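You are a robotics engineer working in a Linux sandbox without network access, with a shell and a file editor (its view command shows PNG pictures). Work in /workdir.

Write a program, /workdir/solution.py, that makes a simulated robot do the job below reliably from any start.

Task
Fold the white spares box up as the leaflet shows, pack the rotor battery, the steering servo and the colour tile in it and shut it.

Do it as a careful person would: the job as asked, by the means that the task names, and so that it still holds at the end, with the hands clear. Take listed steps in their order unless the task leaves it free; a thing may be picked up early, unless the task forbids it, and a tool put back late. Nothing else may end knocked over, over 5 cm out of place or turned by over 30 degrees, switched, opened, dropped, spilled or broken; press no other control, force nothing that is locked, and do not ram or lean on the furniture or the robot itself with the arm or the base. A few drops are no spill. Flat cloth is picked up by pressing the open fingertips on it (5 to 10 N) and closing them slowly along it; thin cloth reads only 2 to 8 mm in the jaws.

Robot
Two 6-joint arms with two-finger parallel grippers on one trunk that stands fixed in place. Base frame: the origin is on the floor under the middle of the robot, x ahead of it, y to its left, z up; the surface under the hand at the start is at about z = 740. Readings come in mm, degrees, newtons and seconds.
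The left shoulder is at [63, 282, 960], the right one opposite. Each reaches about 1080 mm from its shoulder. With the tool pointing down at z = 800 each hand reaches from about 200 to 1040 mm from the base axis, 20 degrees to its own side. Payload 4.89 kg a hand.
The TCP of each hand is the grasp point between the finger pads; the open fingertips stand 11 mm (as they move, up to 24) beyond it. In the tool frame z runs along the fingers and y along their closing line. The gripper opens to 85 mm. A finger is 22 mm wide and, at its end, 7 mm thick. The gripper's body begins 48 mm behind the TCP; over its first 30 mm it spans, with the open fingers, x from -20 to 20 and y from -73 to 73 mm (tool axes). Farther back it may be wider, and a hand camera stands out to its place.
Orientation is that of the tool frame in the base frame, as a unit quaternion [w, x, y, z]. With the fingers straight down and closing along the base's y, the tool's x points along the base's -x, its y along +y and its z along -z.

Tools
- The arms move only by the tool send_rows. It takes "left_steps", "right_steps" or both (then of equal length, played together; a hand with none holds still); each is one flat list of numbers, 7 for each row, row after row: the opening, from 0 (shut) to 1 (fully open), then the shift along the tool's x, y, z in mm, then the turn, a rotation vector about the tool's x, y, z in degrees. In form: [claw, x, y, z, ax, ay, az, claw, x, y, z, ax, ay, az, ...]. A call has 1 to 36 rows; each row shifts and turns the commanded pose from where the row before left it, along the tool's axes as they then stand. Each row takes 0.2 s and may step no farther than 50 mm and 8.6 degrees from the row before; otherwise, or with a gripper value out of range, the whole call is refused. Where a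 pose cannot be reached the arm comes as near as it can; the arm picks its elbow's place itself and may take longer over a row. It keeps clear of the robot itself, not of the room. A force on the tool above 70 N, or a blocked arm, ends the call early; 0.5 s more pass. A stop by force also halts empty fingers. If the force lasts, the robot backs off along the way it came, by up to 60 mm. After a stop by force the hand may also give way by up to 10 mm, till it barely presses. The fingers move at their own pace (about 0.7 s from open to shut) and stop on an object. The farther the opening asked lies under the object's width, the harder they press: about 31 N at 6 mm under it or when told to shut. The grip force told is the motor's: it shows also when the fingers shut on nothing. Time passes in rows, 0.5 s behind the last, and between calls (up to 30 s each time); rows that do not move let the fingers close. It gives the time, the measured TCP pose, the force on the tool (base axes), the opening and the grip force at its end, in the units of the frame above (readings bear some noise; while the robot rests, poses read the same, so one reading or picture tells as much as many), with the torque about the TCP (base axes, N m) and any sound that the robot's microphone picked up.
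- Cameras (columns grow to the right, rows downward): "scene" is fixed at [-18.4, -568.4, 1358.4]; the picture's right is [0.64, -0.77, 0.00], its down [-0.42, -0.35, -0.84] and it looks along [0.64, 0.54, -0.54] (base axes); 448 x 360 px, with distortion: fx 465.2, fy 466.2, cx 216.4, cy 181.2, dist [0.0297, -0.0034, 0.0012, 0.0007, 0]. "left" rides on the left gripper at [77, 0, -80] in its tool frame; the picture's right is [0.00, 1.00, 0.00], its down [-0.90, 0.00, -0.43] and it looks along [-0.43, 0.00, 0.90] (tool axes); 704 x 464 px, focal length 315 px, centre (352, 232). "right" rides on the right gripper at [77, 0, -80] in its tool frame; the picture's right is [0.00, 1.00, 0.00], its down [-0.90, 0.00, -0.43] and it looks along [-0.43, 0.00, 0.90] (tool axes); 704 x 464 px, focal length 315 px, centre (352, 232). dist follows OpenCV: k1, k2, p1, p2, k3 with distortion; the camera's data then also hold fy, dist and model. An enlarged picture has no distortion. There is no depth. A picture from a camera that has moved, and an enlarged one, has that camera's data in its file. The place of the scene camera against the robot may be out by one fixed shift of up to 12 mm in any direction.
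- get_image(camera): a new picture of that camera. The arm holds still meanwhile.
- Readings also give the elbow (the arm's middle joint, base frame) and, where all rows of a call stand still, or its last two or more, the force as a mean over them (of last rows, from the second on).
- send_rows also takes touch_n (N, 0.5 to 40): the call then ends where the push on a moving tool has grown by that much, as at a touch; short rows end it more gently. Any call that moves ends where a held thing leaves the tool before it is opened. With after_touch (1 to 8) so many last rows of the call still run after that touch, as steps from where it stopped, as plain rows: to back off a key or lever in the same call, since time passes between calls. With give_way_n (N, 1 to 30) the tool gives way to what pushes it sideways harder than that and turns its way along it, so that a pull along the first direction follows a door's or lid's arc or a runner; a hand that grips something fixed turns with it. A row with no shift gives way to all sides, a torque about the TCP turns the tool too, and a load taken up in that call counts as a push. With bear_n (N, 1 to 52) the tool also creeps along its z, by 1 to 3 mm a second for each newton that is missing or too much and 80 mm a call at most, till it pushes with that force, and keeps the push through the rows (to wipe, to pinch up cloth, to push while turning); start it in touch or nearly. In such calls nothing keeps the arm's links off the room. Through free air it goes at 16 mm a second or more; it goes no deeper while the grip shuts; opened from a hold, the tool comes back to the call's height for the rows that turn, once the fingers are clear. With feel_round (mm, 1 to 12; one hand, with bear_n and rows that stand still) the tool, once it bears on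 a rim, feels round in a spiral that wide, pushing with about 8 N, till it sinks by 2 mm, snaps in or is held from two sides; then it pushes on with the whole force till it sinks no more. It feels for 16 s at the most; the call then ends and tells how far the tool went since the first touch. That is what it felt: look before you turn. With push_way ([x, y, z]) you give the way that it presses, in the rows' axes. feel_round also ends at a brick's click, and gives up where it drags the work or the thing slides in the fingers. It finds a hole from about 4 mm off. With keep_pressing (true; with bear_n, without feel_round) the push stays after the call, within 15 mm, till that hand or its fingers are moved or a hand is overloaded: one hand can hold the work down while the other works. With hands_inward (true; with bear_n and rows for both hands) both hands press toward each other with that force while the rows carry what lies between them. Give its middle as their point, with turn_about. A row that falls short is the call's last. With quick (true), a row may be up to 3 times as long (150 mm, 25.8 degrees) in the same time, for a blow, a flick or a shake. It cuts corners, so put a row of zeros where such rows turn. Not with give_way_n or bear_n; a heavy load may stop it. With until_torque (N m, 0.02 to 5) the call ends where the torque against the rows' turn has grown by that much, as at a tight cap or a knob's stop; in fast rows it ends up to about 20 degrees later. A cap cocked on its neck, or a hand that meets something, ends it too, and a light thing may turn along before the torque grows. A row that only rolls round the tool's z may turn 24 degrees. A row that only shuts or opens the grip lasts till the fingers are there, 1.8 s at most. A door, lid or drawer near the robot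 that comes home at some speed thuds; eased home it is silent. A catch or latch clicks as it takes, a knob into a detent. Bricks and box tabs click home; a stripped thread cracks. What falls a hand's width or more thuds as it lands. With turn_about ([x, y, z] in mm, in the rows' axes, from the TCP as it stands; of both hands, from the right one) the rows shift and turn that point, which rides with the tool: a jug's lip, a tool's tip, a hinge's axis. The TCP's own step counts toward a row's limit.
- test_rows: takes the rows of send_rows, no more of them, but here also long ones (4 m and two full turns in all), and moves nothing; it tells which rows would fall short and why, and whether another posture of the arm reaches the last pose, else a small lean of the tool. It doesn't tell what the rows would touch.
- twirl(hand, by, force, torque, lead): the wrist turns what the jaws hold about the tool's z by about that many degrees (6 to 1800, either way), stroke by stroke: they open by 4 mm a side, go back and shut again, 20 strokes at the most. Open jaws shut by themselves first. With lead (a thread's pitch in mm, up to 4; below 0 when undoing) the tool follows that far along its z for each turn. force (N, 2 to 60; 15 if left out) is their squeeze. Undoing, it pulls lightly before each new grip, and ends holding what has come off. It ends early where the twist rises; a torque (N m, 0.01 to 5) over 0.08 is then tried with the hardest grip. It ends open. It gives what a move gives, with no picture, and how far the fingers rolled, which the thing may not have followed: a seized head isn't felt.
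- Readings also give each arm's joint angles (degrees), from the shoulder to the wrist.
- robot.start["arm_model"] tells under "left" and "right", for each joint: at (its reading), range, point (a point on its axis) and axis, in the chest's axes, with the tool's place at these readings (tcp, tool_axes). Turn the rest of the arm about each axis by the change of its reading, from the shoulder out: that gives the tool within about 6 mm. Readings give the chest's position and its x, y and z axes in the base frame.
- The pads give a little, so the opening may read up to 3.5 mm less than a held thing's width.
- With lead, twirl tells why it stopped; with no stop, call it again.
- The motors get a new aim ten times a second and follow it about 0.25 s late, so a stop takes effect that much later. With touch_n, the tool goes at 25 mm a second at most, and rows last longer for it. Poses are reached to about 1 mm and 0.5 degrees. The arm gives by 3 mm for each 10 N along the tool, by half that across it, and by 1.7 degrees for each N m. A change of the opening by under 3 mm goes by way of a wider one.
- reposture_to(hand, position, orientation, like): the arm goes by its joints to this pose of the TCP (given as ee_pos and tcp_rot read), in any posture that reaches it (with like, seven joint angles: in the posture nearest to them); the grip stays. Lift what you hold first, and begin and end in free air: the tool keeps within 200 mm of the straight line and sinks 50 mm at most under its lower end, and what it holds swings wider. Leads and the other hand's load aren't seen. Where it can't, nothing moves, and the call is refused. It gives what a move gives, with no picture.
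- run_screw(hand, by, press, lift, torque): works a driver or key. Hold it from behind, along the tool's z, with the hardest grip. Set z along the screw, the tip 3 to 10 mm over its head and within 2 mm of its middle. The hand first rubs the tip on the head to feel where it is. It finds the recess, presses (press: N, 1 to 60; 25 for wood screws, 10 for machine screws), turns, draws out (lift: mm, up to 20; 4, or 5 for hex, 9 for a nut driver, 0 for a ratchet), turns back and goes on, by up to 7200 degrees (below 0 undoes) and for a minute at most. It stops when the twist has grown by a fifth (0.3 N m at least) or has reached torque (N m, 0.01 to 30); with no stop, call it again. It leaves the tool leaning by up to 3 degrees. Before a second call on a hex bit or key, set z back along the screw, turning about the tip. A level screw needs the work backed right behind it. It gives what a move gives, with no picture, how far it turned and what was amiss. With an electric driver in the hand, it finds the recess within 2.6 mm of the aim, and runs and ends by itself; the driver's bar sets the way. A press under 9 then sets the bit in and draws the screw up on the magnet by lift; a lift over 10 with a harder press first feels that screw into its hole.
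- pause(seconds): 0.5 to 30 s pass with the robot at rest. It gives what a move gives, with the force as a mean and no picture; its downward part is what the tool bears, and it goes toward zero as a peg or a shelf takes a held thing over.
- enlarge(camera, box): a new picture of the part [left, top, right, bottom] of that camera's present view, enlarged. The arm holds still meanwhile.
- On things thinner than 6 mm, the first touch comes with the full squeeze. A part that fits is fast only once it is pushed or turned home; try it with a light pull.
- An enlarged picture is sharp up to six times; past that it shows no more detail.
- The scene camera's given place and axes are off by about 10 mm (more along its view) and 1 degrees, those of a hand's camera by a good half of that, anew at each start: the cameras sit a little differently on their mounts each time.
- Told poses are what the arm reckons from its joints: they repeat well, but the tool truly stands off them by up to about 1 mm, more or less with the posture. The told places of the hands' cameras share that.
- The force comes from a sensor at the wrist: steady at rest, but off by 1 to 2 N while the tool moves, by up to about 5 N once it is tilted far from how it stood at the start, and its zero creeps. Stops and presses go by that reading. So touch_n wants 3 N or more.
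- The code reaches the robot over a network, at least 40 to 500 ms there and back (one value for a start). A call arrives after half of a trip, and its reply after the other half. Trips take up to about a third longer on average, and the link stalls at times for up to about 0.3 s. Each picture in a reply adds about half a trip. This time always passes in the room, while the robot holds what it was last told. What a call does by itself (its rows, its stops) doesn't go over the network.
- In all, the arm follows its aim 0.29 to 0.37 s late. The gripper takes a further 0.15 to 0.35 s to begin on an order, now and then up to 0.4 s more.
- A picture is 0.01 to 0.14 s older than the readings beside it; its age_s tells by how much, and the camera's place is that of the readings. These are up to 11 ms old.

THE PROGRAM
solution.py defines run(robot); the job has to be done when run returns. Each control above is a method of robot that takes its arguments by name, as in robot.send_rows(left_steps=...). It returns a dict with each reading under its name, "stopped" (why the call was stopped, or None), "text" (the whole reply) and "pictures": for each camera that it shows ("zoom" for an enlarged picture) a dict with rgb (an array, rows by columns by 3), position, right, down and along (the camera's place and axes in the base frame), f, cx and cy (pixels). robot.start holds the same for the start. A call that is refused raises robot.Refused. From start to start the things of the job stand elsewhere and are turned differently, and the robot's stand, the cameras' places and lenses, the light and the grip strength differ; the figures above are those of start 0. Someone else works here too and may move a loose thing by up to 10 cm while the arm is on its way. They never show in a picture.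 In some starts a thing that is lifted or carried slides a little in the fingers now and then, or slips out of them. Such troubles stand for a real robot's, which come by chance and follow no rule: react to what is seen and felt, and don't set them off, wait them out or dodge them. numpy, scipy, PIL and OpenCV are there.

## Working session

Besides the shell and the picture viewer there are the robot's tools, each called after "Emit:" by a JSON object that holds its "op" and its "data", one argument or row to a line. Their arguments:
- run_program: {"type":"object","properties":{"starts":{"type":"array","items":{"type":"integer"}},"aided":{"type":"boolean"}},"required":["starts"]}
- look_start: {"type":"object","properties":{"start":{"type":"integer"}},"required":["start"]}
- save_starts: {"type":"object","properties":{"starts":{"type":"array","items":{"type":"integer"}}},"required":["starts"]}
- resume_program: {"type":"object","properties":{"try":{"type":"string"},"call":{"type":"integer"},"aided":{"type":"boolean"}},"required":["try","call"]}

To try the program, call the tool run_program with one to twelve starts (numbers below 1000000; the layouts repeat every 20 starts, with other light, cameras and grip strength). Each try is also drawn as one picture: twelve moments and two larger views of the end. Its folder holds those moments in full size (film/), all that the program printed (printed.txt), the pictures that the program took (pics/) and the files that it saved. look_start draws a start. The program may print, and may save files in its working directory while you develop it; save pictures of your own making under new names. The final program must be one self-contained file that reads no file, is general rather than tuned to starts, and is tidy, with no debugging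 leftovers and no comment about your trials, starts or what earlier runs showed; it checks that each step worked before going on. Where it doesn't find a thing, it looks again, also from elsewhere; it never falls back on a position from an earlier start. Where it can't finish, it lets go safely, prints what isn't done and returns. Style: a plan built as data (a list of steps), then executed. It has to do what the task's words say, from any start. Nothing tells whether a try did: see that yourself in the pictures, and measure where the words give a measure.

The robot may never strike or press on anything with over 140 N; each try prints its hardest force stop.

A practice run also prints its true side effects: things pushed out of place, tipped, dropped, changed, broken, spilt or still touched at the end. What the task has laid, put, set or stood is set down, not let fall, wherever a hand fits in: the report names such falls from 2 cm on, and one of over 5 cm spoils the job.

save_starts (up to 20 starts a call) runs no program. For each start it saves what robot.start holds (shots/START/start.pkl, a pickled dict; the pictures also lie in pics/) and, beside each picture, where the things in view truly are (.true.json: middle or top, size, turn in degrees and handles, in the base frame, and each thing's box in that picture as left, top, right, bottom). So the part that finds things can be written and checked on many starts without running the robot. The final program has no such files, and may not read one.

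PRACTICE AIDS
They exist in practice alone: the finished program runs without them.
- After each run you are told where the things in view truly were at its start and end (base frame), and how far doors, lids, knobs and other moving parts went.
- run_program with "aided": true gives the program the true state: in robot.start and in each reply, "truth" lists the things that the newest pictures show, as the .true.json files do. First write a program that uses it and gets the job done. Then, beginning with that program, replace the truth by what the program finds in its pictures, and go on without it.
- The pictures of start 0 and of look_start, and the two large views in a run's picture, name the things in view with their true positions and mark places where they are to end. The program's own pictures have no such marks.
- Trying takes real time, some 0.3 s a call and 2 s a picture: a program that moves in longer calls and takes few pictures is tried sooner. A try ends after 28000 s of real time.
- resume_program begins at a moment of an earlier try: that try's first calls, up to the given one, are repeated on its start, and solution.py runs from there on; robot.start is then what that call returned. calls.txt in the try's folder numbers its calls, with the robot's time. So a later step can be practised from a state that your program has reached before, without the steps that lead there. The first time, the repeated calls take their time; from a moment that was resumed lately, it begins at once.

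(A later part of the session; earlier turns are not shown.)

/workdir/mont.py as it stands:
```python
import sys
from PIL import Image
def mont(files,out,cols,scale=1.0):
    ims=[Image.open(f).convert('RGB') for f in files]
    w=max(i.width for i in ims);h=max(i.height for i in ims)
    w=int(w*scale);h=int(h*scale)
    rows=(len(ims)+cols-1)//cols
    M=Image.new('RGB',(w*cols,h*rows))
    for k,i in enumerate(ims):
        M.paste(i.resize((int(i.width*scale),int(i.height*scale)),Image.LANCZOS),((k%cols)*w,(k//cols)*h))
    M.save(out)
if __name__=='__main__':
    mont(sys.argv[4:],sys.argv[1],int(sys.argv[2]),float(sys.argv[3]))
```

```bash
cd /workdir && cat src/e_steps.py src/z_dbg.py
```

```text
# ---------------------------------------------------------------- the steps

def search_blank(job):
    """A rough pose of the blank, from the scene camera or else from the hands' cameras."""
    views = [lambda: View(job.arms.call('get_image', camera='scene')['pictures']['scene'])]
    for camera in SEARCH[:4]:
        hand = 'left' if camera[1] > 0 else 'right'
        views.append(lambda hand=hand, camera=camera: job.make_way(hand) or job.look(hand, job.box.local(BASE.world(camera))))
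    for view in views:
        score, guess = match_box(view(), Frame(550, 0, 0), BLANK, 320, 50, cell=4.0, aside=9.0)
        if score > 0.4:
            return guess
    raise Trouble('the blank was not to be seen')


def survey(job):
    """Finds the blank, the spares and the free table, and calibrates the hands' cameras on the blank."""
    job.box = search_blank(job)
    views = []
    for hand in HANDS:
        job.mounts[hand][:] = 0
        job.make_way(hand)
        for camera, yaw in SURVEY[hand]:
            views.append(job.look(hand, camera, yaw))
            if len(views) == 1:
                job.box = match_box(views[0], job.box, BLANK, 130, 20)[1]
    found = fit_box(views, job.box, BLANK, list(job.mounts.values()))
    require(found, 'the pictures of the blank do not agree')
    job.box = found
    for spare in SPARES:
        sightings = [(np.linalg.norm(view.camera()[0] - place.origin), place) for view in views
                     for place in [find_mark(view, spare.marks[0], job.box, 600)] if place]
        if sightings:
            job.places[spare] = min(sightings, key=lambda sighting: sighting[0])[1]
    job.table = TableMap(views, job.box, job.places.values())
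    for spare in SPARES:
        if spare not in job.places:
            job.table = TableMap(views, job.box, [*job.places.values(), job.find_spare(spare)])


def best_place(job):
    """Where the blank lies best: square, on the table and clear of the leaflet; and the spares in the way there."""
    outline, table, here = dense_outline(), job.table, job.box
    middle = here.world((0, -60, 0))

    def fixed_cost(box):
        points = box.world(outline)
        return (4 * max(0, 46 - table.read(table.clear, points).min()) + max(0, 12 - table.read(table.inside, points).min())
                + 2 * max(0, abs(box.yaw) - 6) + 0.2 * max(0, 450 - box.x) + 0.1 * max(0, abs(box.y - 45) - 50)
                + (box is not here) * (20 + 0.1 * box.gap(here)))

    options = [here] + [Frame(middle[0] + dx, middle[1] + dy, yaw).moved(0, 60)
                        for yaw in {*np.arange(-12, 13, 4.0), here.yaw} for dx in np.arange(-90, 91, 6)
                        for dy in np.arange(-90, 91, 15)]
    best = (math.inf, here, [])
    for cost, box in sorted(((fixed_cost(box), box) for box in options), key=lambda option: option[0]):
        if cost >= best[0]:
            break
        swept = np.array([here.toward(box, share).world(outline) for share in np.linspace(0.15, 1, 7)])
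        if table.read(table.clear, swept).min() < min(table.read(table.clear, here.world(outline)).min(), 12):
            continue
        hit = [spare for spare, place in job.places.items()
               if spare_gap(spare, place, box.world(LANES)) < LANE_ROOM + 5
               or box is not here and spare_gap(spare, place, swept) < min(8, spare_gap(spare, place, here.world(outline)))]
        if cost + 30 * len(hit) < best[0]:
            best = (cost + 30 * len(hit), box, hit)
    return best[1:]


def slide_blank(job, goal):
    """Presses on the blank with both hands and slides it to the goal."""
    start, axes = job.box, pointing()
    spots = {'left': point(0, 110), 'right': point(0, -205)}
    job.arms.move([{hand: job.pose(at_height(spot, 200), axes, 0.3) for hand, spot in spots.items()}], mm=40)
    for hand, spot in spots.items():
        job.travel(hand, at_height(spot, 28), axes, 0.3)
        height = job.touch_down(hand, CARD)
        require(height is not None and height > 1, 'the hand met no card')
        spots[hand] = at_height(spot, height - 3.5)
    legs = []
    for share in np.linspace(0, 1, 6):
        job.box = start.toward(goal, share)
        legs.append({hand: job.pose(spot, axes, 0.3) for hand, spot in spots.items()})
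    job.arms.move(legs, mm=8, degrees=1.5)
    job.arms.move([{hand: job.pose(at_height(spot, job.headroom), axes, 0.3) for hand, spot in spots.items()}])


def make_room(job):
    goal, in_the_way = best_place(job)
    for spare in in_the_way:
        job.set_aside(spare, [job.box, goal])
    if goal is not job.box:
        job.make_way('right')
        job.relocate('right', FLOOR_BY_LEFT.lookout)
        slide_blank(job, goal)
        job.relocate('right', FLOOR_BY_LEFT.lookout - 60 * V)
        require(job.box.gap(goal) < 15, 'the blank did not slide to its place')


def fold_panel(job, hold, panel, yaw, angle, seconds, rest, edges):
    """Folds a panel that lies flat on the table past square, so that it springs back to within rest."""
    hand, axes = hold.worker, pointing(yaw)
    lane = at_height(panel.hinge, 0) + panel.out * (panel.length + 16)
    view = job.hold(hold, lane)
    if job.panel_angle(view, panel, 25) is None:
        felt = job.prise_up(hand, panel, axes, 16, 34 if panel.length > 40 else 38)
    else:
        felt = panel._replace(hinge=panel.hinge + 1.5 * panel.out + job.level[hand] * Z)
        job.travel(hand, lane + 20 * Z - 16 * panel.out + 20 * panel.out, axes)
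    job.swing_over(hand, felt, axes, angle, seconds)
    job.edges -= edges
    stands = job.panel_angle(job.hold(hold), panel, 25)
    require(stands is not None and rest[0] <= stands <= rest[1], f'it stands at {stands} degrees')


def fold_ear(job, hold, ear):
    """Sweeps an ear from outside round past square, across the end of the floor."""
    hand, axes = hold.worker, pointing(0, 12, ear.out)
    job.hold(hold)

    def blade(angle):
        normal = ear.outside(angle)
        return ear.face(angle, 42) + normal * (BLADE * abs(normal @ axes[:, 0]) + 7.5 * abs(normal @ axes[:, 1]))

    job.travel(hand, blade(-70) + 40 * Z, axes)
    job.trace(hand, [blade(-70)] + [blade(a) for a in np.linspace(-60, 145, 18)], axes)
    job.wait(3)
    job.trace(hand, [blade(a) for a in np.linspace(145, 72, 9)] + [at_height(blade(72), job.headroom)], axes)
    stands = job.panel_angle(job.hold(hold), ear)
    require(stands is not None and 65 <= stands <= 105, f'it stands at {stands} degrees')


def raise_front(job):
    """Lifts the front wall and the inner wall by the free edge, till they stay off the table."""
    hand, axes, along = 'left', pointing(-90), FRONT_WALL.along
    job.hold(FLOOR_BY_RIGHT, LANES[0])
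    felt, radius = job.feel_edge(hand, FRONT_WALL._replace(length=97.0), axes, 14)
    level = felt.hinge[2] - 1.5

    def blade(wall, fold, reach):
        return felt.hinge + 50.5 * along(wall) + reach * along(wall + fold) + 1.5 * along(wall + fold - 90) + BLADE * V

    curl = [blade(np.interp(a, [0, 10, 25], [0, 4, 7]), a, radius - 50.5) - 0.4 * Z for a in np.linspace(0, 56, 13)[1:]]
    job.trace(hand, curl, axes)
    outside = at_height(felt.hinge, level) + (felt.length + BLADE + 5) * V
    job.trace(hand, [curl[-1] + 26 * V, outside + 8 * Z, outside + 0.5 * Z], axes, mm=10)
    under = [blade(wall, fold, 46.5) - 11 * Z
             for wall, fold in ((0, 15), (3, 25), (7, 33), (13, 37), (20, 39), (28, 40), (36, 40), (43, 40), (50, 40))]
    over = [blade(wall, 40, reach) for wall, reach in ((60, 33), (70, 30), (80, 28), (88, 27))]
    job.trace(hand, [at_height(p, max(p[2], level + 0.5)) for p in under] + over, axes)
    job.wait(2)
    job.trace(hand, over[-2::-1] + [point(0, 150, 85), point(0, 175, 90)], axes)
    job.edges -= {'flat front'}
    view = job.hold(FLOOR_BY_RIGHT)
    require(table_shows(view, job.box, (-70, 30), (152, 168)), 'the front wall has not come up')


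def roll_front(job):
    """Rolls the inner wall over the ears between the open jaws and presses its tabs into their slots."""
    hand, along = 'left', FRONT_WALL.along
    job.hold(FLOOR_BY_RIGHT)
    landing, reach, ear_top = 69, 31, point(0, 67, 45.3)
    overhang = reach - (FRONT_WALL.hinge[1] + FRONT_WALL.length * cosd(landing) - 6.8 - ear_top[1])

    def jaws(contact, heading, opening, lean=0):
        """The jaws with the inner finger on the inner wall's face, which points along heading."""
        thickness = np.interp(heading + lean, [172, 188], [6, 0])
        tip = contact + thickness * along(heading) + (thickness + opening / 2) * along(-lean)
        return {hand: job.pose(tip, pointing(0, lean, V), opening / JAW)}

    def drawing(wall, fold, lean=0):
        heading = wall + fold
        return jaws(FRONT_WALL.hinge + FRONT_WALL.length * along(wall) + 6.8 * along(heading - 10)
                    + reach * along(heading) + 1.5 * along(heading - 90), heading, 52, lean)

    def pivoting(heading, opening):
        return jaws(ear_top + overhang * along(heading) + 3 * along(heading - 90), heading, opening)

    job.travel(hand, point(0, 195, 90), pointing(0, 15, V), 52 / JAW)
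    job.arms.move([drawing(20, 25, 15), drawing(35, 35, 15)])
    strokes = [[drawing(45, 42, 10), drawing(55, 50, 5), drawing(landing - 8, 58), drawing(landing - 4, 67)],
               [drawing(landing - 2, 78), drawing(landing, 92)], [drawing(landing, 183 - landing)]]
    strokes += [[pivoting(*way)] for way in ((200, 46), (215, 40), (230, 31), (245, 23), (258, 16), (270, 9))]
    for stroke in strokes:
        job.arms.move(stroke, mm=6, may_stop=True)
    wall, axes = point(0, 68.3, ear_top[2] - overhang), pointing()
    job.trace(hand, [wall], axes, may_stop=True)
    for depth in (4, 8, 12):
        job.trace(hand, [wall - depth * Z], axes, mm=1, may_stop=True)
    job.trace(hand, [wall - 6 * Z], axes, 0.6, may_stop=True)
    job.travel(hand, at_height(wall, WALL_HEIGHT + 12), axes)
    require(job.touch_down(hand, WALL_HEIGHT) is not None, 'the front wall does not stand')
    job.shift(hand, -8 * Z, mm=2)
    height = job.tip(hand)[2]
    job.edges |= {'front rim', 'side rims'}
    view = job.hold(FLOOR_BY_RIGHT)
    require(height < WALL_HEIGHT + 1.5 and table_shows(view, job.box, (-70, 30), (82, 115)), 'the tabs are not in their slots')


def lid_angle(job, view):
    """The back wall's angle, from where the flap's edge shows."""
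    def flap_edge(wall):
        hinge, along, inward = lid_panel(wall, 8)
        return hinge + 133 * along + 37.8 * (cosd(100) * along + sind(100) * inward) + np.outer(np.linspace(-65, 10, 40), U)

    return edge_angle(view, job.box, flap_edge, np.arange(20, 80, 0.5))


def raise_back(job):
    """Lifts the lid by its end till the back wall stands square, and lets it spring back half way."""
    hand, hold = 'right', TRAY_BY_LEFT
    job.hold(hold, point(0, -269))
    felt = job.prise_up(hand, BACK_WALL._replace(length=181.7), pointing(90), 6, 50)
    job.trace(hand, [job.tip(hand) - 60 * V, felt.hinge - 207 * V + 70 * Z], pointing(90), mm=12)
    axes, corner, shaft = pointing(90, 25, -V), BLADE * point(0, -cosd(25), -sind(25)), point(0, -sind(25), cosd(25))

    def under(angle):
        overlap = np.interp(angle, [6, 25, 60, 90], [12, 12, 22, 45])
        if angle < 65:
            return felt.hinge + felt.length * felt.along(angle) - overlap * shaft + corner
        return felt.face(angle, felt.length - overlap) + corner

    rising = [under(a) for a in np.linspace(7, 90, 22)]
    over = [lid_face(a) + corner for a in (8, 16, 22)]
    job.trace(hand, [felt.hinge - (felt.length + 6) * V + 9.5 * Z + corner], axes)
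    job.trace(hand, rising + over, axes)
    job.wait(5)
    job.trace(hand, over[::-1] + rising[:10:-1] + [rising[11] - 50 * V], axes)
    job.headroom = 200.0
    stands = lid_angle(job, job.hold(hold))
    require(stands is not None and stands > 33, f'the back wall stands at {stands} degrees')


def lid_face(lid):
    """The point near the lid's end, on its outside, with the back wall upright."""
    hinge, along, inward = lid_panel(90, lid)
    return hinge + 112 * along - CARD / 2 * inward


def pack(job, spare):
    if job.holding:
        job.park(job.holding.hand)
    if not job.carried:
        job.make_way('left')
        job.relocate('left', point(-90, 60, 330))
        job.pick_up(spare)
    hand = job.carried[0]
    height = WALL_HEIGHT + 12
    route = [at_height(spare.spot, height)]
    if job.tip(hand)[1] < -90:
        route = [at_height(job.tip(hand), 180), at_height(spare.spot, 180), *route]
    job.carry(route, spare.yaw)
    job.set_down(CARD)
    place = job.find_spare(spare)
    off = job.box.local(place.origin)[:2] - spare.spot
    askew = wrap(place.yaw - job.box.yaw - spare.yaw, 90)
    require(abs(off[0]) < 7 and abs(off[1]) < 20 and abs(askew) < 12, f'the {spare.name} lies off its place')


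def shut_lid(job):
    """Squeezes the wings in between both hands, brings the lid down with them and presses it home."""
    job.make_way('right')
    wall = lid_angle(job, job.relocate('right', TRAY_BY_LEFT.lookout + 60 * V))
    require(wall is not None, 'the lid was not to be seen')

    def squeeze(wall, lid, wing, clear=0.0, higher=0.0):
        leg = {}
        for hand, side in (('left', FAR), ('right', NEAR)):
            corner = raised_wing(side, wall, lid).face(wing, 22) + clear * side * U + higher * Z
            leg[hand] = job.pose(corner + BLADE * point(side * cosd(15), 0, -sind(15)), pointing(0, 15, side * U))
        return leg

    job.arms.move([squeeze(wall, 8, 50, 25, 110)], mm=40)
    job.arms.move([squeeze(wall, 8, 50, 25)])
    job.arms.move([squeeze(wall, 8, wing) for wing in (50, 60, 70, 80, 88, 96)], mm=5)
    way = ((58, 10), (66, 12), (74, 14), (82, 17), (88, 21), (90, 28), (90, 36), (90, 44), (90, 50), (90, 55), (90, 60),
           (90, 64), (90, 68), (90, 71))
    job.arms.move([squeeze(*angles, 96) for angles in way if angles[0] > wall], mm=10)
    job.arms.move([squeeze(90, 71, 96, 20, 5)], mm=4)
    job.arms.move([squeeze(90, 71, 96, 25, 100)])
    job.headroom = 150.0
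    job.park('left')


def press_lid(job):
    hand, axes = 'right', pointing(90)
    job.travel(hand, lid_face(60) - BLADE * V + 20 * Z, axes)
    job.trace(hand, [lid_face(a) - BLADE * V for a in (60, 68, 76, 84, 89, 93)], axes, mm=3, touch_n=25)
    job.headroom = 110.0
    job.wait(1)
    job.rise(hand)
    job.wait(3)
    view = job.look(hand, point(-150, 0, 230))


Step = namedtuple('Step', 'name action arguments')
PLAN = [
    Step('find the blank and the spares', survey, ()),
    Step('make room round the blank', make_room, ()),
    Step('fold the far side up', fold_panel, (FLOOR_BY_LEFT, SIDES[FAR], 0, 172, 5, (84, 108), set())),
    Step('fold the near side up', fold_panel, (FLOOR_BY_LEFT, SIDES[NEAR], 0, 172, 5, (84, 108), {'flat sides'})),
    Step('fold the near back ear in', fold_ear, (FLOOR_BY_LEFT, EARS[NEAR, BACK])),
    Step('fold the far back ear in', fold_ear, (FLOOR_BY_LEFT, EARS[FAR, BACK])),
    Step('fold the far front ear in', fold_ear, (FLOOR_BY_RIGHT, EARS[FAR, FRONT])),
    Step('fold the near front ear in', fold_ear, (FLOOR_BY_RIGHT, EARS[NEAR, FRONT])),
    Step('raise the front wall', raise_front, ()),
    Step('roll the inner wall into its slots', roll_front, ()),
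    Step('fold the far wing up', fold_panel, (LID_BY_LEFT, WINGS[FAR], 0, 98, 0.5, (35, 75), set())),
    Step('fold the near wing up', fold_panel, (LID_BY_LEFT, WINGS[NEAR], 0, 98, 0.5, (35, 75), {'flat wings'})),
    Step('fold the flap up', fold_panel, (LID_BY_LEFT, FLAP, 90, 172, 5, (90, 118), {'flat flap'})),
    Step('raise the back wall', raise_back, ()),
    Step('pack the rotor battery', pack, (BATTERY,)),
    Step('pack the steering servo', pack, (SERVO,)),
    Step('pack the colour tile', pack, (TILE,)),
    Step('bring the lid down with its wings inside', shut_lid, ()),
    Step('press the lid home', press_lid, ()),
]
ATTEMPTS = 3


def attempt(job, step):
    for number in range(ATTEMPTS):
        try:
            if number:
                job.recover()
            step.action(job, *step.arguments)
            return True
        except Trouble as trouble:
            print(f'{step.name}: {trouble}')
    return False


def run(robot):
    job = Job(robot)
    left = list(PLAN)
    while left and attempt(job, left[0]):
        print(f'done: {left.pop(0).name}')
    attempt(job, Step('take the hands away', Job.withdraw, ()))
    if left:
        print('not done: ' + '; '.join(step.name for step in left))


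# ======== development hooks ========
import pickle, traceback, os
np.set_printoptions(precision=1, suppress=True, linewidth=200)
DBG = dict(truth={}, seen={}, job=None, verbose=False)
_NM={'right side':'RS','left side':'LS','right front ear':'RF','left front ear':'LF','right back ear':'RB','left back ear':'LB','front wall':'FW','wall top':'WT','inner wall':'IW','back wall':'BW','lid':'LID','lid flap':'FL','right lid wing':'RW','left lid wing':'LW'}
def _changes():
    out=[]
    for k,v in _NM.items():
        t=DBG['truth'].get(k)
        if t and abs(t['now']-DBG['seen'].get(k,0))>1.5: DBG['seen'][k]=t['now']; out.append(f"{v}={t['now']:.0f}")
    return ' '.join(out)
def _boxerr(job):
    t=DBG['truth'].get('box')
    return '' if not t else f"box{job.box.x:.1f},{job.box.y:.1f},{job.box.yaw:.1f} err{np.r_[job.box.local(t['centre'])[:2],wrap(t['yaw']+180-job.box.yaw)]}"
_call=Arms.call
def _call2(self,control,**a):
    r=_call(self,control,**a); DBG['n']=DBG.get('n',0)+1
    for t in r.get('truth') or []: DBG['truth'][t['name'].replace('white spares box','').strip() or 'box']=t
    job=DBG['job']
    heard=[l for l in r['text'].split('\n') if 'heard' in l or 'short' in l]
    hs=[h for h in HANDS if h+'_steps' in a]
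    stop=(r.get('stopped') or '')
    if job and (hs or control=='pause'):
        print(f"  #{DBG['n']} t={r['clock']:.0f}",_changes(),*[f"|{h[0]} {job.tip(h)} F{job.force(h)} o{self.opening(h):.0f}" for h in hs or HANDS],stop[:90],*heard)
    return r
Arms.call=_call2
_rel=Job.relocate
def _rel2(self,h,c):
    v=_rel(self,h,c); print('  look',h,_boxerr(self),_changes()); return v
Job.relocate=_rel2
_ea=edge_angle
def edge_angle(*a):
    r=_ea(*a); print('  angle',r); return r
_sp=Job.spot_spare
def _sp2(self,spare,*a,**k):
    p=_sp(self,spare,*a,**k); t=DBG['truth'].get(spare.name)
    if p: print('  spare',spare.name,self.box.local(p.origin)[:2],f'{p.yaw:.0f}','' if not t else f"err {p.local(t['centre'])[:2]} {wrap(t['yaw']-p.yaw,90):.0f}")
    return p
Job.spot_spare=_sp2
_bp=best_place
def best_place(job):
    g,hit=_bp(job); print('  plan',_boxerr(job),'->',f'{g.x:.0f},{g.y:.0f},{g.yaw:.0f}',[s.name for s in hit],{s.name:job.box.local(p.origin)[:2] for s,p in job.places.items()},job.mounts); return g,hit
def _save(job,i):
    st={k:v for k,v in job.__dict__.items() if k!='arms'}
    def pl(f): return (f.x,f.y,f.yaw)
    holds=[FLOOR_BY_LEFT,FLOOR_BY_RIGHT,LID_BY_LEFT,TRAY_BY_LEFT]
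    d=dict(i=i,n=DBG.get('n',0),box=pl(job.box),edges=job.edges,mounts=job.mounts,level=job.level,headroom=job.headroom,
           places={s.name:pl(p) for s,p in job.places.items()},holding=[k for k,h in enumerate(holds) if h is job.holding],
           aim={h:tuple(p) for h,p in job.arms.aim.items()},table=None if job.table is None else (job.table.inside.astype(np.float16),job.table.clear.astype(np.float16)))
    pickle.dump(d,open(f'state{i}.pkl','wb'))
def _load(job,d):
    holds=[FLOOR_BY_LEFT,FLOOR_BY_RIGHT,LID_BY_LEFT,TRAY_BY_LEFT]
    job.box=Frame(*d['box']); job.edges=set(d['edges']); job.mounts=d['mounts']; job.level=d['level']; job.headroom=d['headroom']
    job.places={s:Frame(*d['places'][s.name]) for s in SPARES if s.name in d['places']}
    job.holding=holds[d['holding'][0]] if d['holding'] else None
    job.arms.aim={h:Pose(*p) for h,p in d['aim'].items()}
    job.table=TableMap.__new__(TableMap); job.table.inside,job.table.clear=[t.astype(np.float32) for t in d['table']]; DBG['n']=d['n']
    return d['i']
RESUME=None; STOP=99; TRIES=3
#CONFIG
def run(robot):
    global ATTEMPTS
    ATTEMPTS=TRIES
    job=DBG['job']=Job(robot); i=0; log=[]
    for t in robot.start.get('truth') or []: DBG['truth'][t['name'].replace('white spares box','').strip() or 'box']=t
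    if RESUME:
        import base64,zlib
        i=_load(job,pickle.loads(zlib.decompress(base64.b64decode(RESUME))))
    while i<min(len(PLAN),STOP):
        _save(job,i); print(f"== {i} {PLAN[i].name} (after call {DBG.get('n',0)})")
        try: ok=attempt(job,PLAN[i])
        except Exception: traceback.print_exc(); print(traceback.format_exc()); ok=False
        if not ok: break
        i+=1
    if i==len(PLAN): attempt(job, Step('take the hands away', Job.withdraw, ()))
    print('END at step',i,{v:round(DBG['truth'][k]['now']) for k,v in _NM.items() if k in DBG['truth']})
    open('log.txt','w').write('\n'.join(_LOG))
    _print('\n'.join(l for l in _LOG if not l.startswith(('  ','=='))))
_LOG=[]; _print=print
def print(*a): _LOG.append(' '.join(str(x) for x in a))
```

```bash
cd /workdir && ls runs/029_start3 runs/029_start3/pics | head -80; cat runs/029_start3/log.txt | cut -c1-200 | head -190
```

```text
runs/029_start3:
calls.txt
film
film.png
log.txt
pics
printed.txt
solution.py
state0.pkl
state1.pkl
state2.pkl
state3.pkl
state4.pkl
state5.pkl
state6.pkl
state7.pkl
state8.pkl

runs/029_start3/pics:
000_left.json
000_left.png
000_right.json
000_right.png
000_scene.json
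000_scene.png
001_scene.json
001_scene.png
004_left.json
004_left.png
007_left.json
007_left.png
010_left.json
010_left.png
012_left.json
012_left.png
016_right.json
016_right.png
018_right.json
018_right.png
021_right.json
021_right.png
023_right.json
023_right.png
026_right.json
026_right.png
034_right.json
034_right.png
052_right.json
052_right.png
054_right.json
054_right.png
072_right.json
072_right.png
074_right.json
074_right.png
082_right.json
082_right.png
084_right.json
084_right.png
092_right.json
092_right.png
096_left.json
096_left.png
103_left.json
103_left.png
111_left.json
111_left.png
113_left.json
113_left.png
120_left.json
120_left.png
122_left.json
122_left.png
138_left.json
138_left.png
140_left.json
140_left.png
142_left.json
142_left.png
147_left.json
== 0 find the blank and the spares (after call 0)
  #2 t=2  |r [ -40.3 -399.7  269.6] F[-0.4  0.3  0.1] o85 
  #3 t=5  |l [-23.2 -20.5 239. ] F[-0.3  0.4 -0.2] o85 
  #5 t=8  |l [ -0.2 -53.4 238.5] F[-0.4  0.1  0.3] o85 
  #7 t=13  |l [ -0.4  72.9 239. ] F[ 0.  -0.7  0.2] o85 
  #9 t=16  |l [-13.3 239.9 258.9] F[-0.1 -0.2  0.2] o85 
  #11 t=17  |l [-40.  329.9 269.4] F[ 0.  -0.1 -0.4] o85 
  #12 t=20  |r [-23.1 -69.8 239.4] F[-0.2  0.3  0.1] o85 
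  #14 t=23  |r [  0.8 -37.2 239.1] F[-0.3  0.3  0.2] o85 
  #16 t=28  |r [   0.3 -192.5  239. ] F[-0.1  0.4  0.1] o85 
  #18 t=31  |r [ -12.8 -319.6  259.2] F[ 0.   0.6 -0.2] o85 
== 1 make room round the blank (after call 19)
  plan box553.0,43.3,0.6 err[-0.   0.7  0.4] -> 553,43,1 [] {'rotor battery': array([ 95.2, 248.2]), 'steering servo': array([-86.1, 223.1]), 'colour tile': array([-108.1, -331.7])} {'left': array([ 2
== 2 fold the far side up (after call 19)
  #20 t=36  |r [ -12.8 -129.3  209.4] F[-0.6  0.5  0.3] o85 
  look right box553.4,43.2,0.6 err[-0.4  0.8  0.4] 
  #22 t=39  |l [-0.8 29.8 61.4] F[-0.6 -0.8 -0.6] o51 
  #23 t=42  |l [ 0.1 29.9 13.2] F[-0.7 -0.9 -0.7] o51 
  #24 t=44  |l [ 0.2 29.8  7.3] F[-0.9 -0.9  0.5] o51 stopped in row 8 (left hand): the force on the tool changed by as much as was asked; the c
  #25 t=46  |l [ 1.2 29.8  6.4] F[-4.5 -0.1 33.6] o54 
  #26 t=47  |r [ -13.9 -129.7  209.8] F[ 0.   0.3 -0.1] o85 
  look right box553.1,43.1,0.6 err[-0.   0.9  0.4] 
  spare colour tile [-108.1 -330.2] 76 err [-1.1  1.5] 1
  angle None
  #28 t=50  |r [156.9 -25.   29.5] F[0.  0.2 0.2] o0 
  #29 t=52  |r [157.4 -25.    4.6] F[-0.5  0.   0.1] o0 
  #30 t=54  |r [157.3 -25.3  -0.2] F[-1.4  0.   2. ] o0 stopped in row 6 (right hand): the force on the tool changed by as much as was asked; the 
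  #31 t=55  |r [154.2 -25.2  -0.2] F[9.2 1.9 0.5] o0 
  #32 t=56  |r [154.1 -25.3   0.3] F[11.9  2.1  0.5] o0 
  #33 t=57  |r [154.  -25.4   0.3] F[14.4  0.1  0.6] o0 
  #34 t=60 LS=30 |r [147.6 -25.5  23. ] F[14.3  0.7  3.1] o0 
  #35 t=62 LS=9 |r [159.3 -24.6  -0.2] F[-0.4  0.5  0.2] o0 
  #36 t=68 LS=148 LF=-28 LB=-28 |r [ 77.1 -25.   21.1] F[ 4.4 -2.1 23.4] o0 
  #37 t=74 LS=160 LF=-75 LB=-75 |l [ 1.3 29.7  6.4] F[-4.7 -0.3 32.9] o54 |r [ 73.5 -24.9  14.7] F[-1.3 -1.2 14.6] o0 
  #38 t=78 LS=92 LF=-40 LB=-40 |r [127.3 -24.7 109.7] F[-0.4  0.2  0.1] o0 
  #39 t=81  |r [ -12.1 -129.4  209.6] F[-0.3  0.3  0. ] o85 
  look right box552.9,42.9,0.5 err[-0.9  1.1 -0.5] 
  angle 93.0
== 3 fold the near side up (after call 40)
  #41 t=82  |r [ -12.8 -129.3  209.3] F[-0.1  0.3 -0.1] o85 
  look right box553.0,43.0,0.5 err[-1.   1.  -0.5] 
  spare colour tile [-106.6 -330.6] 75 err [-1.1  1.9] 2
  angle None
  #43 t=85  |r [-157.6  -25.6   28.4] F[-0.2  0.3  0.3] o0 
  #44 t=88  |r [-157.9  -25.9    4.1] F[-0.3  0.1  0.3] o0 
  #45 t=89  |r [-157.9  -25.9   -0.1] F[-0.4 -0.1  0.1] o0 stopped in row 5 (right hand): the force on the tool changed by as much as was asked; the 
  #46 t=90  |r [-154.8  -24.9   -0.3] F[-10.6  -0.1   5.1] o0 
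  #47 t=91  |r [-154.6  -25.    -0.3] F[-12.2  -0.1   5.5] o0 
  #48 t=92  |r [-154.6  -25.    -0.3] F[-14.7  -0.4   6. ] o0 
  #49 t=96 RS=25 |r [-148.8  -25.4   19.5] F[-15.   -3.1   1.3] o0 
  #50 t=97 RS=6 |r [-160.8  -24.7    0.7] F[-0.8  0.   0.3] o0 
  #51 t=104 RS=150 RF=-37 RB=-37 |r [-76.  -24.7  19.1] F[-10.4  -3.7  27.2] o0 
  #52 t=109 RS=160 RF=-75 RB=-75 |l [ 2.2 30.   6.4] F[-3.3 -0.5 34.1] o54 |r [-73.4 -24.5  14. ] F[-1.6 -1.5 14.8] o0 
  #53 t=113 RS=93 RF=-41 RB=-41 |r [-129.8  -24.2  109.8] F[-0.6  0.1 -0.1] o0 
  #54 t=115  |r [ -13.4 -129.1  209.2] F[-0.4  0.2  0.2] o85 
  look right box554.8,43.3,0.8 err[-0.8  0.7  0.2] 
  angle 94.0
== 4 fold the near back ear in (after call 55)
  #56 t=116  |r [ -13.3 -129.5  209.4] F[-0.7 -0.1 -0.1] o85 
  look right box554.6,43.3,0.8 err[-0.6  0.7  0.2] 
  #58 t=118  |r [-140.7  -71.1   64.5] F[-0.2 -0.2  0.1] o0 
  #59 t=123 RS=89 RB=143 |r [-61.  -42.3  24.2] F[ 0.2 -0.6 -0.2] o0 
  #60 t=127  |l [ 0.9 29.6  6.3] F[-3.3 -0.2 34.3] o54 |r [-61.1 -42.2  24.2] F[ 0.4 -0.4 -0.3] o0 
  #61 t=130 RS=86 RB=82 |r [-61.5 -92.3 110.1] F[-0.3 -0.1 -0.5] o0 
  #62 t=131  |r [ -14.1 -129.4  209.4] F[-0.5  0.   0.3] o85 
  look right box554.9,43.2,0.7 err[-0.9  0.8  0.3] 
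  angle 82.0
== 5 fold the far back ear in (after call 63)
  #64 t=132  |r [ -14.3 -129.3  209.4] F[-0.8  0.   0. ] o85 
  look right box554.9,43.4,0.7 err[0.1 0.6 0.3] 
  #66 t=134  |r [138.6 -70.5  64.5] F[-0.3  0.2  0. ] o0 
  #67 t=139 LS=89 LB=142 |r [ 59.1 -41.5  24.8] F[-0.7 -0.8 -0.3] o0 
  #68 t=143  |l [ 0.6 29.5  6.4] F[-3.2 -1.  34.2] o55 |r [ 59.2 -41.6  24.9] F[-0.7 -0.3  0. ] o0 
  #69 t=146 LS=86 LB=81 |r [ 59.1 -91.9 109.9] F[-0.3 -0.1 -0.3] o0 
  #70 t=147  |r [ -13.3 -129.2  209.6] F[-0.3  0.3  0.2] o85 
  look right box554.7,43.1,0.7 err[0.3 0.9 0.3] 
  angle 80.0
== 6 fold the far front ear in (after call 71)
  #72 t=149  |l [-0.1 30.  21.4] F[ 0.2 -0.8 -2. ] o50 stopped in row 3 (left hand): the held thing left the tool; the commanded pose is now the 
  #73 t=151  |l [ -1.7  30.1 109.3] F[-0.9 -1.2 -1.5] o51 
  #74 t=154  |l [-12.4 139.8 208.8] F[-0.2 -0.5 -0.3] o85 
  look left box554.3,44.5,0.7 err[ 0.7 -0.6  0.3] 
  #76 t=157  |r [ -0.5 -25.1  62.3] F[-0.  -0.1  0.1] o51 
  #77 t=160  |r [  0.1 -25.1  12.6] F[-0.2  0.1 -0.1] o51 
  #78 t=162  |r [  0.2 -25.    6.8] F[ 0.1 -0.2  0.4] o51 stopped in row 7 (right hand): the force on the tool changed by as much as was asked; the 
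  #79 t=164  |r [  1.1 -25.1   6. ] F[-4.7 -2.3 32.1] o54 
  #80 t=165  |l [-13.5 140.  209.8] F[-0.4 -0.4  0. ] o85 
  look left box554.7,44.8,0.7 err[ 0.3 -0.8  0.3] 
  #82 t=167  |l [139.8  71.3  64.4] F[-0.7 -0.6 -0.3] o0 
  #83 t=172 LS=90 LF=142 |l [60.1 42.9 24.6] F[-0.6  0.3 -0.4] o0 
  #84 t=176  |l [60.  42.8 24.5] F[-0.7  0.  -0.5] o0 |r [  1.  -25.3   5.9] F[-4.4 -1.5 33.5] o54 
  #85 t=180 LS=87 LF=81 |l [ 60.5  92.8 110.1] F[-0.7 -0.6 -0.6] o0 
  #86 t=182  |l [-12.5 139.8 209.1] F[-0.  -0.8 -0.1] o85 
  look left box554.7,44.9,0.7 err[ 0.3 -0.9  0.3] 
  angle 82.0
== 7 fold the near front ear in (after call 87)
  #88 t=183  |l [-12.9 139.9 208.9] F[-0.1  0.  -0.3] o85 
  look left box555.0,44.7,0.8 err[-0.  -0.7  0.2] 
  #90 t=185  |l [-139.3   71.5   64. ] F[-0.5 -0.5  0.1] o0 
  #91 t=190 RS=90 RF=141 |l [-59.7  42.3  23.7] F[-0.2  0.4 -0.5] o0 
  #92 t=193  |l [-59.7  42.3  24.1] F[-0.3  0.2 -0.2] o0 |r [  0.8 -25.2   5.9] F[-4.1 -1.2 32.9] o54 
  #93 t=196 RS=87 RF=80 |l [-60.2  92.8 109.7] F[-0.1 -0.5 -1.3] o0 
  #94 t=198  |l [-13.3 139.8 208.7] F[ 0.2 -0.5 -0.4] o85 
  look left box555.3,44.8,0.8 err[-0.3 -0.8  0.2] 
  angle 81.0
== 8 raise the front wall (after call 95)
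  #96 t=199  |l [-13.3 139.7 209.1] F[ 0.2 -0.3 -0.5] o85 
  look left box555.0,44.6,0.7 err[-0.  -0.6  0.3] 
  spare rotor battery [ 93.2 245.7] 35 err [ 1.1 -0.1] 0
  spare steering servo [-88.1 220.3] 69 err [1.2 5.9] -0
  #98 t=203  |l [  0.2 184.1  28.7] F[ 0.3 -0.1  0.6] o0 
  #99 t=204  |l [  0.3 184.1   5.2] F[ 0.2 -0.5  0.2] o0 
  #100 t=206  |l [ -0.1 184.1   0.4] F[-0.2 -0.3  0.3] o0 stopped in row 6 (left hand): the force on the tool changed by as much as was asked; the c
  #101 t=208  |l [  0.3 180.3   0.2] F[0.  8.4 2.6] o0 
  #102 t=208  |l [  0.4 180.2   0.3] F[-1.8 12.2  3.2] o0 
  #103 t=212 WT=43 IW=15 |l [  1.  156.2  44.9] F[0.7 6.6 3. ] o0 
  #104 t=214 WT=16 IW=-1 |l [  0.3 185.8   1.6] F[ 0.4 -0.7  0.3] o0 
  #105 t=217 RS=84 LS=84 RF=88 LF=88 FW=78 WT=42 IW=10 |l [ 0.9 70.2 76.9] F[0.9 1.2 3.4] o0 
  #106 t=220 FW=81 WT=38 IW=8 |l [ 0.7 70.  76.6] F[0.5 1.  2.8] o0 |r [  1.2 -25.3   5.8] F[-3.6 -1.5 32.7] o54 
  #107 t=222 RF=80 LF=80 FW=41 WT=21 IW=1 |l [  0.3 174.9  90.1] F[ 0.1 -0.4 -0.3] o0 
  #108 t=223  |l [  1.  174.8 109.9] F[ 0.1 -0.6 -0.3] o0 
  #109 t=226  |l [-12.3 139.5 209.5] F[ 0.1  0.1 -0.4] o85 
  #111 t=227  |l [ 18.1 139.8 249. ] F[ 0.1 -0.1 -0.2] o85 
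  #113 t=228  |l [-31.5 140.5 289. ] F[ 0.2 -0.5  0.1] o85 
raise the front wall: the box was not to be seen
  #115 t=229  |r [  0.4 -24.5  15.6] F[ 0.8 -0.2 -1.4] o50 stopped in row 3 (right hand): the held thing left the tool; the commanded pose is now the
  #116 t=232  |r [ -0.7 -25.2 109. ] F[-0.1  0.  -1.1] o51 
  #117 t=235  |r [ -0.  -99.9 200.3] F[-0.7  0.2 -0.4] o51 
  #118 t=237  |l [-13.4 140.2 209.8] F[-0.2 -0.4  0.2] o85 
  #120 t=238  |l [ 16.3 140.  249.7] F[-0.1 -0.5 -0.6] o85 
  #122 t=239  |l [-33.8 140.1 289.7] F[ 0.2 -0.2 -0.2] o85 
  look left box556.5,45.0,0.6 err[-0.5 -1.   0.4] 
  #124 t=243  |r [  0.3 -26.   61.6] F[-0.2  0.2 -0.5] o51 
  #125 t=246  |r [  0.7 -25.5  13.6] F[-0.4  0.  -0.5] o51 
  #126 t=248  |r [  0.5 -25.5   6.7] F[-0.3 -0.1  0.7] o51 stopped in row 8 (right hand): the force on the tool changed by as much as was asked; the 
  #127 t=250  |r [  1.4 -25.6   6. ] F[-4.4 -1.7 32.1] o54 
  #128 t=252  |l [-13.3 140.  209.5] F[ 0.2 -0.1  0.1] o85 
  #130 t=254  |l [ 16.7 139.7 248.7] F[-0.1 -0.5 -0.6] o85 
  #132 t=255  |l [-33.  140.6 289. ] F[ 0.2 -0.  -0.6] o85 
raise the front wall: the box was not to be seen
END at step 8 {'RS': 84, 'LS': 84, 'RF': 80, 'LF': 80, 'RB': 82, 'LB': 81, 'FW': 41, 'WT': 21, 'IW': 1, 'BW': 0, 'LID': 0, 'FL': 0, 'RW': 0, 'LW': 0}
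```

```bash
cd /workdir && cat runs/029_start5/log.txt | cut -c1-260 | tail -60; sed -n 1,60p runs/029_start11/log.txt | cut -c1-260 | grep -v "^  #.*o85"
```

```text
== 0 find the blank and the spares (after call 0)
  #2 t=2  |r [ -39.6 -399.9  269.9] F[0.4 0.2 1.1] o85 
  #3 t=4  |l [-23.8 -20.2 238.7] F[ 0.2  0.8 -0.3] o85 
  #5 t=7  |l [  0.1 -52.7 239.3] F[ 0.3  0.5 -0.9] o85 
  #7 t=12  |l [  0.4  72.9 239.4] F[-0.4 -0.3 -0.6] o85 
  #9 t=15  |l [-12.9 239.8 258.9] F[-0.1  0.6 -0.6] o85 
  #11 t=16  |l [-40.4 329.6 269.5] F[ 0.5  0.1 -1.1] o85 
  #12 t=19  |r [-22.9 -69.3 239.6] F[ 0.4 -0.9  1.7] o85 
  #14 t=22  |r [  0.2 -36.5 239.2] F[-0.1 -0.4  0.9] o85 
  #16 t=27  |r [   0.6 -192.7  239.5] F[-0.4 -0.1  0.9] o85 
  #18 t=30  |r [ -12.5 -319.4  259.4] F[-0.  -0.2  0.8] o85 
== 1 make room round the blank (after call 19)
  plan box576.5,-44.8,29.9 err[-1.4  0.6  0.1] -> 590,-22,4 [] {'rotor battery': array([176. , 263.1]), 'steering servo': array([213.9, 157.3]), 'colour tile': array([ -34. , -404.8])} {'left': array([ 1. , -7.5, -2.5,  0.2,  0.1,  0.4]), 'right': array([ 2.5,
  #20 t=34  |r [ -13.5 -129.4  209.1] F[ 0.  -0.6  1.2] o85 
  look right box576.7,-45.0,29.9 err[-1.5  0.8  0.1] 
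  #22 t=36  |l [ -0.9 109.2 200. ] F[-0.4  0.2 -0.8] o26 |r [   0.1 -204.5  200.3] F[0.2 0.6 1.2] o26 
  #23 t=38  |l [  0.  109.7  27.5] F[ 0.  -0.4 -0.7] o26 
  #24 t=39  |l [  0.2 109.5   8.1] F[-0.6 -0.  -0.8] o26 
  #25 t=41  |l [  0.3 109.2   2.9] F[ 0.2 -0.  -0.2] o26 stopped in row 7 (left hand): the force on the tool changed by as much as was asked; the c
  #26 t=43  |r [   0.4 -204.4   27.5] F[ 0.4 -0.1  1.5] o26 
  #27 t=44  |r [   0.6 -204.4    8.4] F[ 0.1 -0.3  1.4] o26 
  #28 t=46  |r [   0.5 -204.6    2.7] F[0.6 0.  1.7] o26 stopped in row 6 (right hand): the force on the tool changed by as much as was asked; the 
  #29 t=51  |l [ -1.5 108.5   2.7] F[-5.7 -0.9  9.8] o26 |r [   2.  -206.     2.5] F[ 5.9 -0.1  8.4] o26 
  #30 t=52  |l [  0.1 109.6 110.2] F[-0.   0.8 -1. ] o26 |r [  -0.6 -205.   109.3] F[-0.3  0.4  0.1] o26 
  #31 t=54  |r [ -13.3 -189.7  208.9] F[0.4 0.2 0.8] o85 
  #33 t=56  |r [  16.5 -189.4  248.8] F[0.2 0.  1.4] o85 
  look right box584.6,-31.0,14.8 err[-1.6  0.4  0.2] 
make room round the blank: the blank did not slide to its place
  plan box584.6,-31.0,14.8 err[-1.6  0.4  0.2] -> 590,-29,4 [] {'rotor battery': array([ 90.4, 288.5]), 'steering servo': array([154.4, 196.1]), 'colour tile': array([  60.7, -411. ])} {'left': array([ 1. , -7.5, -2.5,  0.2,  0.1,  0.4]), 'right': array([ 2.5,
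  #35 t=58  |l [-39.4 329.6 269.9] F[-0.5  0.3 -1.1] o85 
  #36 t=59  |r [ -13.2 -129.5  208.8] F[0.3 0.5 1.4] o85 
  look right box583.7,-30.2,14.9 err[-0.9 -0.6  0.1] 
  #38 t=62  |l [ -0.3 110.4 200.5] F[ 0.1 -0.5 -1. ] o26 |r [  -0.  -204.   199.3] F[0.6 0.4 0.9] o26 
  #39 t=64  |l [ -0.1 109.6  28.5] F[ 0.1  0.2 -0.9] o26 
  #40 t=66  |l [ -0.1 109.9   7.6] F[-0.3  0.1 -0.4] o26 
  #41 t=68  |l [ -0.4 109.8   3. ] F[-0.4  0.1  0.3] o26 stopped in row 6 (left hand): the force on the tool changed by as much as was asked; the c
  #42 t=70  |r [  -0.2 -205.3   27.9] F[-0.1  0.1  1.1] o26 
  #43 t=71  |r [  -0.3 -205.3    7.8] F[0.2 0.3 1.2] o26 
  #44 t=73  |r [  -0.3 -205.     2.8] F[0.3 0.1 2.2] o26 stopped in row 6 (right hand): the force on the tool changed by as much as was asked; the 
  #45 t=76  |l [ -0.8 109.5   2.9] F[-4.7  0.3  7.3] o26 |r [   2.6 -205.2    2.7] F[3.8 1.2 5.7] o26 
  #46 t=77  |l [ -0.1 110.1 109.8] F[ 0.2  0.3 -1.6] o26 |r [   0.3 -205.5  109.9] F[ 0.4 -0.   0.8] o26 
  #47 t=79  |r [ -12.9 -190.9  209. ] F[-0.3  0.2  1.3] o85 
  look right box585.6,-30.1,9.9 err[-0.6  0.2  0.1] 
make room round the blank: the blank did not slide to its place
END at step 1 {'RS': 0, 'LS': 0, 'RF': 0, 'LF': 0, 'RB': 0, 'LB': 0, 'FW': 0, 'WT': 0, 'IW': 0, 'BW': 0, 'LID': 0, 'FL': 0, 'RW': 0, 'LW': 0}
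== 0 find the blank and the spares (after call 0)
== 1 make room round the blank (after call 19)
  plan box495.2,-23.6,-1.4 err[-0.2  0.6 -0.6] -> 452,-9,0 [] {'rotor battery': array([-118.1,  293.6]), 'steering servo': array([ 12. , 246.2]), 'colour tile': array([ -79.2, -354.2])} {'left': array([ 0.8, -7.2,  3.9,  0.5,  0.9,  0.4]), 'right': array([ 2.8
  look right box495.2,-23.5,-1.4 err[-0.2  0.5 -0.6] 
  #22 t=39  |l [ -0.1 109.7 199.5] F[ 0.  -0.3 -0.5] o26 |r [   0.3 -204.7  199.6] F[-0.1  0.6 -0.3] o26 
  #23 t=41  |l [  0.1 110.   27.8] F[-0.   0.4 -0.6] o26 
  #24 t=43  |l [  0.1 110.1   8. ] F[ 0.1 -0.2  0.5] o26 
  #25 t=45  |l [  0.2 109.9   3. ] F[-0.1 -0.8  0.8] o26 stopped in row 6 (left hand): the force on the tool changed by as much as was asked; the c
  #26 t=47  |r [   0.3 -204.6   28.2] F[ 0.8 -0.2  0.9] o25 
  #27 t=48  |r [   0.1 -204.8    8.2] F[ 0.2  0.1 -0.1] o25 
  #28 t=50  |r [  -0.3 -204.7    3.1] F[ 0.3 -0.3  0.7] o25 stopped in row 6 (right hand): the force on the tool changed by as much as was asked; the 
  #29 t=53  |l [  2.2 109.5   2.9] F[ 3.8 -0.8  8.8] o26 |r [   3.1 -206.2    2.9] F[ 4.9 -2.2  8.5] o26 
  #30 t=55  |l [ -0.3 110.4 109.7] F[ 0.4 -0.8 -0.9] o26 |r [  -0.3 -205.3  110.1] F[ 0.2  0.3 -0.1] o26 
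  look right box464.7,-15.1,-0.7 err[-0.7  0.1 -0.3] 
make room round the blank: the blank did not slide to its place
  plan box464.7,-15.1,-0.7 err[-0.7  0.1 -0.3] -> 452,-0,0 [] {'rotor battery': array([-84.1, 286.9]), 'steering servo': array([ 45.4, 238. ]), 'colour tile': array([ -52.8, -361.4])} {'left': array([ 0.8, -7.2,  3.9,  0.5,  0.9,  0.4]), 'right': array([ 2.8, 
  look right box465.2,-14.4,-0.8 err[-1.2 -0.6 -0.2] 
  #36 t=63  |l [ -0.1 110.1 199.7] F[ 0.6 -1.  -0.3] o26 |r [   0.2 -204.9  199.8] F[0.5 0.5 0.2] o26 
  #37 t=65  |l [  0.4 110.4  27.8] F[-0.1 -0.2 -0.3] o26 
  #38 t=66  |l [  0.6 110.1   8. ] F[-0.3 -0.2 -0.6] o26 
  #39 t=68  |l [  0.5 110.1   3.2] F[0.3 0.1 0.9] o26 stopped in row 6 (left hand): the force on the tool changed by as much as was asked; the c
  #40 t=70  |r [   0.2 -205.1   28.1] F[0.3 0.3 0.7] o26 
  #41 t=72  |r [   0.5 -205.1    8.1] F[ 0.3 -0.2  0.6] o26 
  #42 t=74  |r [   0.2 -204.7    3.2] F[ 1.  -0.2  0.7] o26 stopped in row 6 (right hand): the force on the tool changed by as much as was asked; the 
  #43 t=76  |l [  1.5 109.2   3. ] F[ 2.4 -1.8  5.9] o26 |r [   0.7 -206.1    2.9] F[ 1.5 -2.7  8.1] o26 
  #44 t=78  |l [ -0.6 109.9 110.5] F[ 0.1 -0.4 -0.6] o26 |r [  -0.2 -205.4  109.8] F[-0.5  0.3 -0.7] o25 
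  look right box456.4,-7.5,-0.3 err[-0.4  0.5  0.3] 
== 2 fold the far side up (after call 46)
  look right box456.5,-7.4,-0.3 err[-0.5  0.4  0.3] 
  #49 t=85  |l [ 0.2 29.9 61.6] F[-0.4 -0.2 -0.9] o52 
  #50 t=88  |l [ 0.1 30.1 13.6] F[-0.7  0.5 -0.6] o52 
  #51 t=90  |l [ 0.1 29.2  7.5] F[-0.3  0.2  0.1] o52 stopped in row 7 (left hand): the force on the tool changed by as much as was asked; the c
  #52 t=92  |l [ 0.8 29.1  6.4] F[-4.2 -0.5 33. ] o54 
  look right box456.5,-7.4,-0.2 err[-0.5  0.4  0.2] 
  spare colour tile [ -47.7 -367.4] -72 err [ 0.8 -1.8] 1
  angle None
  #55 t=96  |r [157.  -24.8  28.6] F[0.3 0.2 0.7] o0 
  #56 t=98  |r [157.7 -25.1   5.4] F[0.1 0.  0.1] o0 
  #57 t=100  |r [156.9 -25.3   0.4] F[ 0.4 -0.1  0.5] o0 stopped in row 6 (right hand): the force on the tool changed by as much as was asked; the 
  #58 t=101  |r [153.3 -25.    0.2] F[ 6.4 -0.3  0.5] o0 
  #59 t=102  |r [153.4 -24.9   0.8] F[11.1  1.1  0.1] o0 
  #60 t=103 LS=2 |r [153.3 -25.    1.9] F[12.7  0.   0. ] o0 
  #61 t=104  |r [153.1 -25.1   2.3] F[15.7  0.7  0.1] o0 
```

```bash
cd /workdir && ls runs/029_start3/pics | tail -12; python3 mont.py /tmp/m.png 2 1 runs/029_start3/pics/122_left.png runs/029_start3/pics/138_left.png runs/029_start3/pics/142_left.png runs/029_start3/pics/147_left.png; head -20 runs/029_start3/calls.txt | cut -c1-200; tail -5 runs/029_start3/calls.txt | cut -c1-200
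```

```text
147_left.json
147_left.png
150_left.json
150_left.png
152_left.json
152_left.png
159_left.json
159_left.png
161_left.json
161_left.png
163_left.json
163_left.png
1 0.1 s get_image
2 2.1 s send_rows
3 4.7 s send_rows
4 4.7 s get_image
5 7.7 s send_rows
6 7.7 s get_image
7 12.9 s send_rows
8 13.0 s get_image
9 15.9 s send_rows
10 16.0 s get_image
11 17.4 s send_rows
12 20.0 s send_rows
13 20.1 s get_image
14 23.1 s send_rows
15 23.1 s get_image
16 28.3 s send_rows
17 28.4 s get_image
18 31.4 s send_rows
19 31.6 s get_image
20 35.5 s send_rows
129 251.5 s get_image
130 253.7 s send_rows
131 253.7 s get_image
132 254.9 s send_rows
133 255.0 s get_image
```

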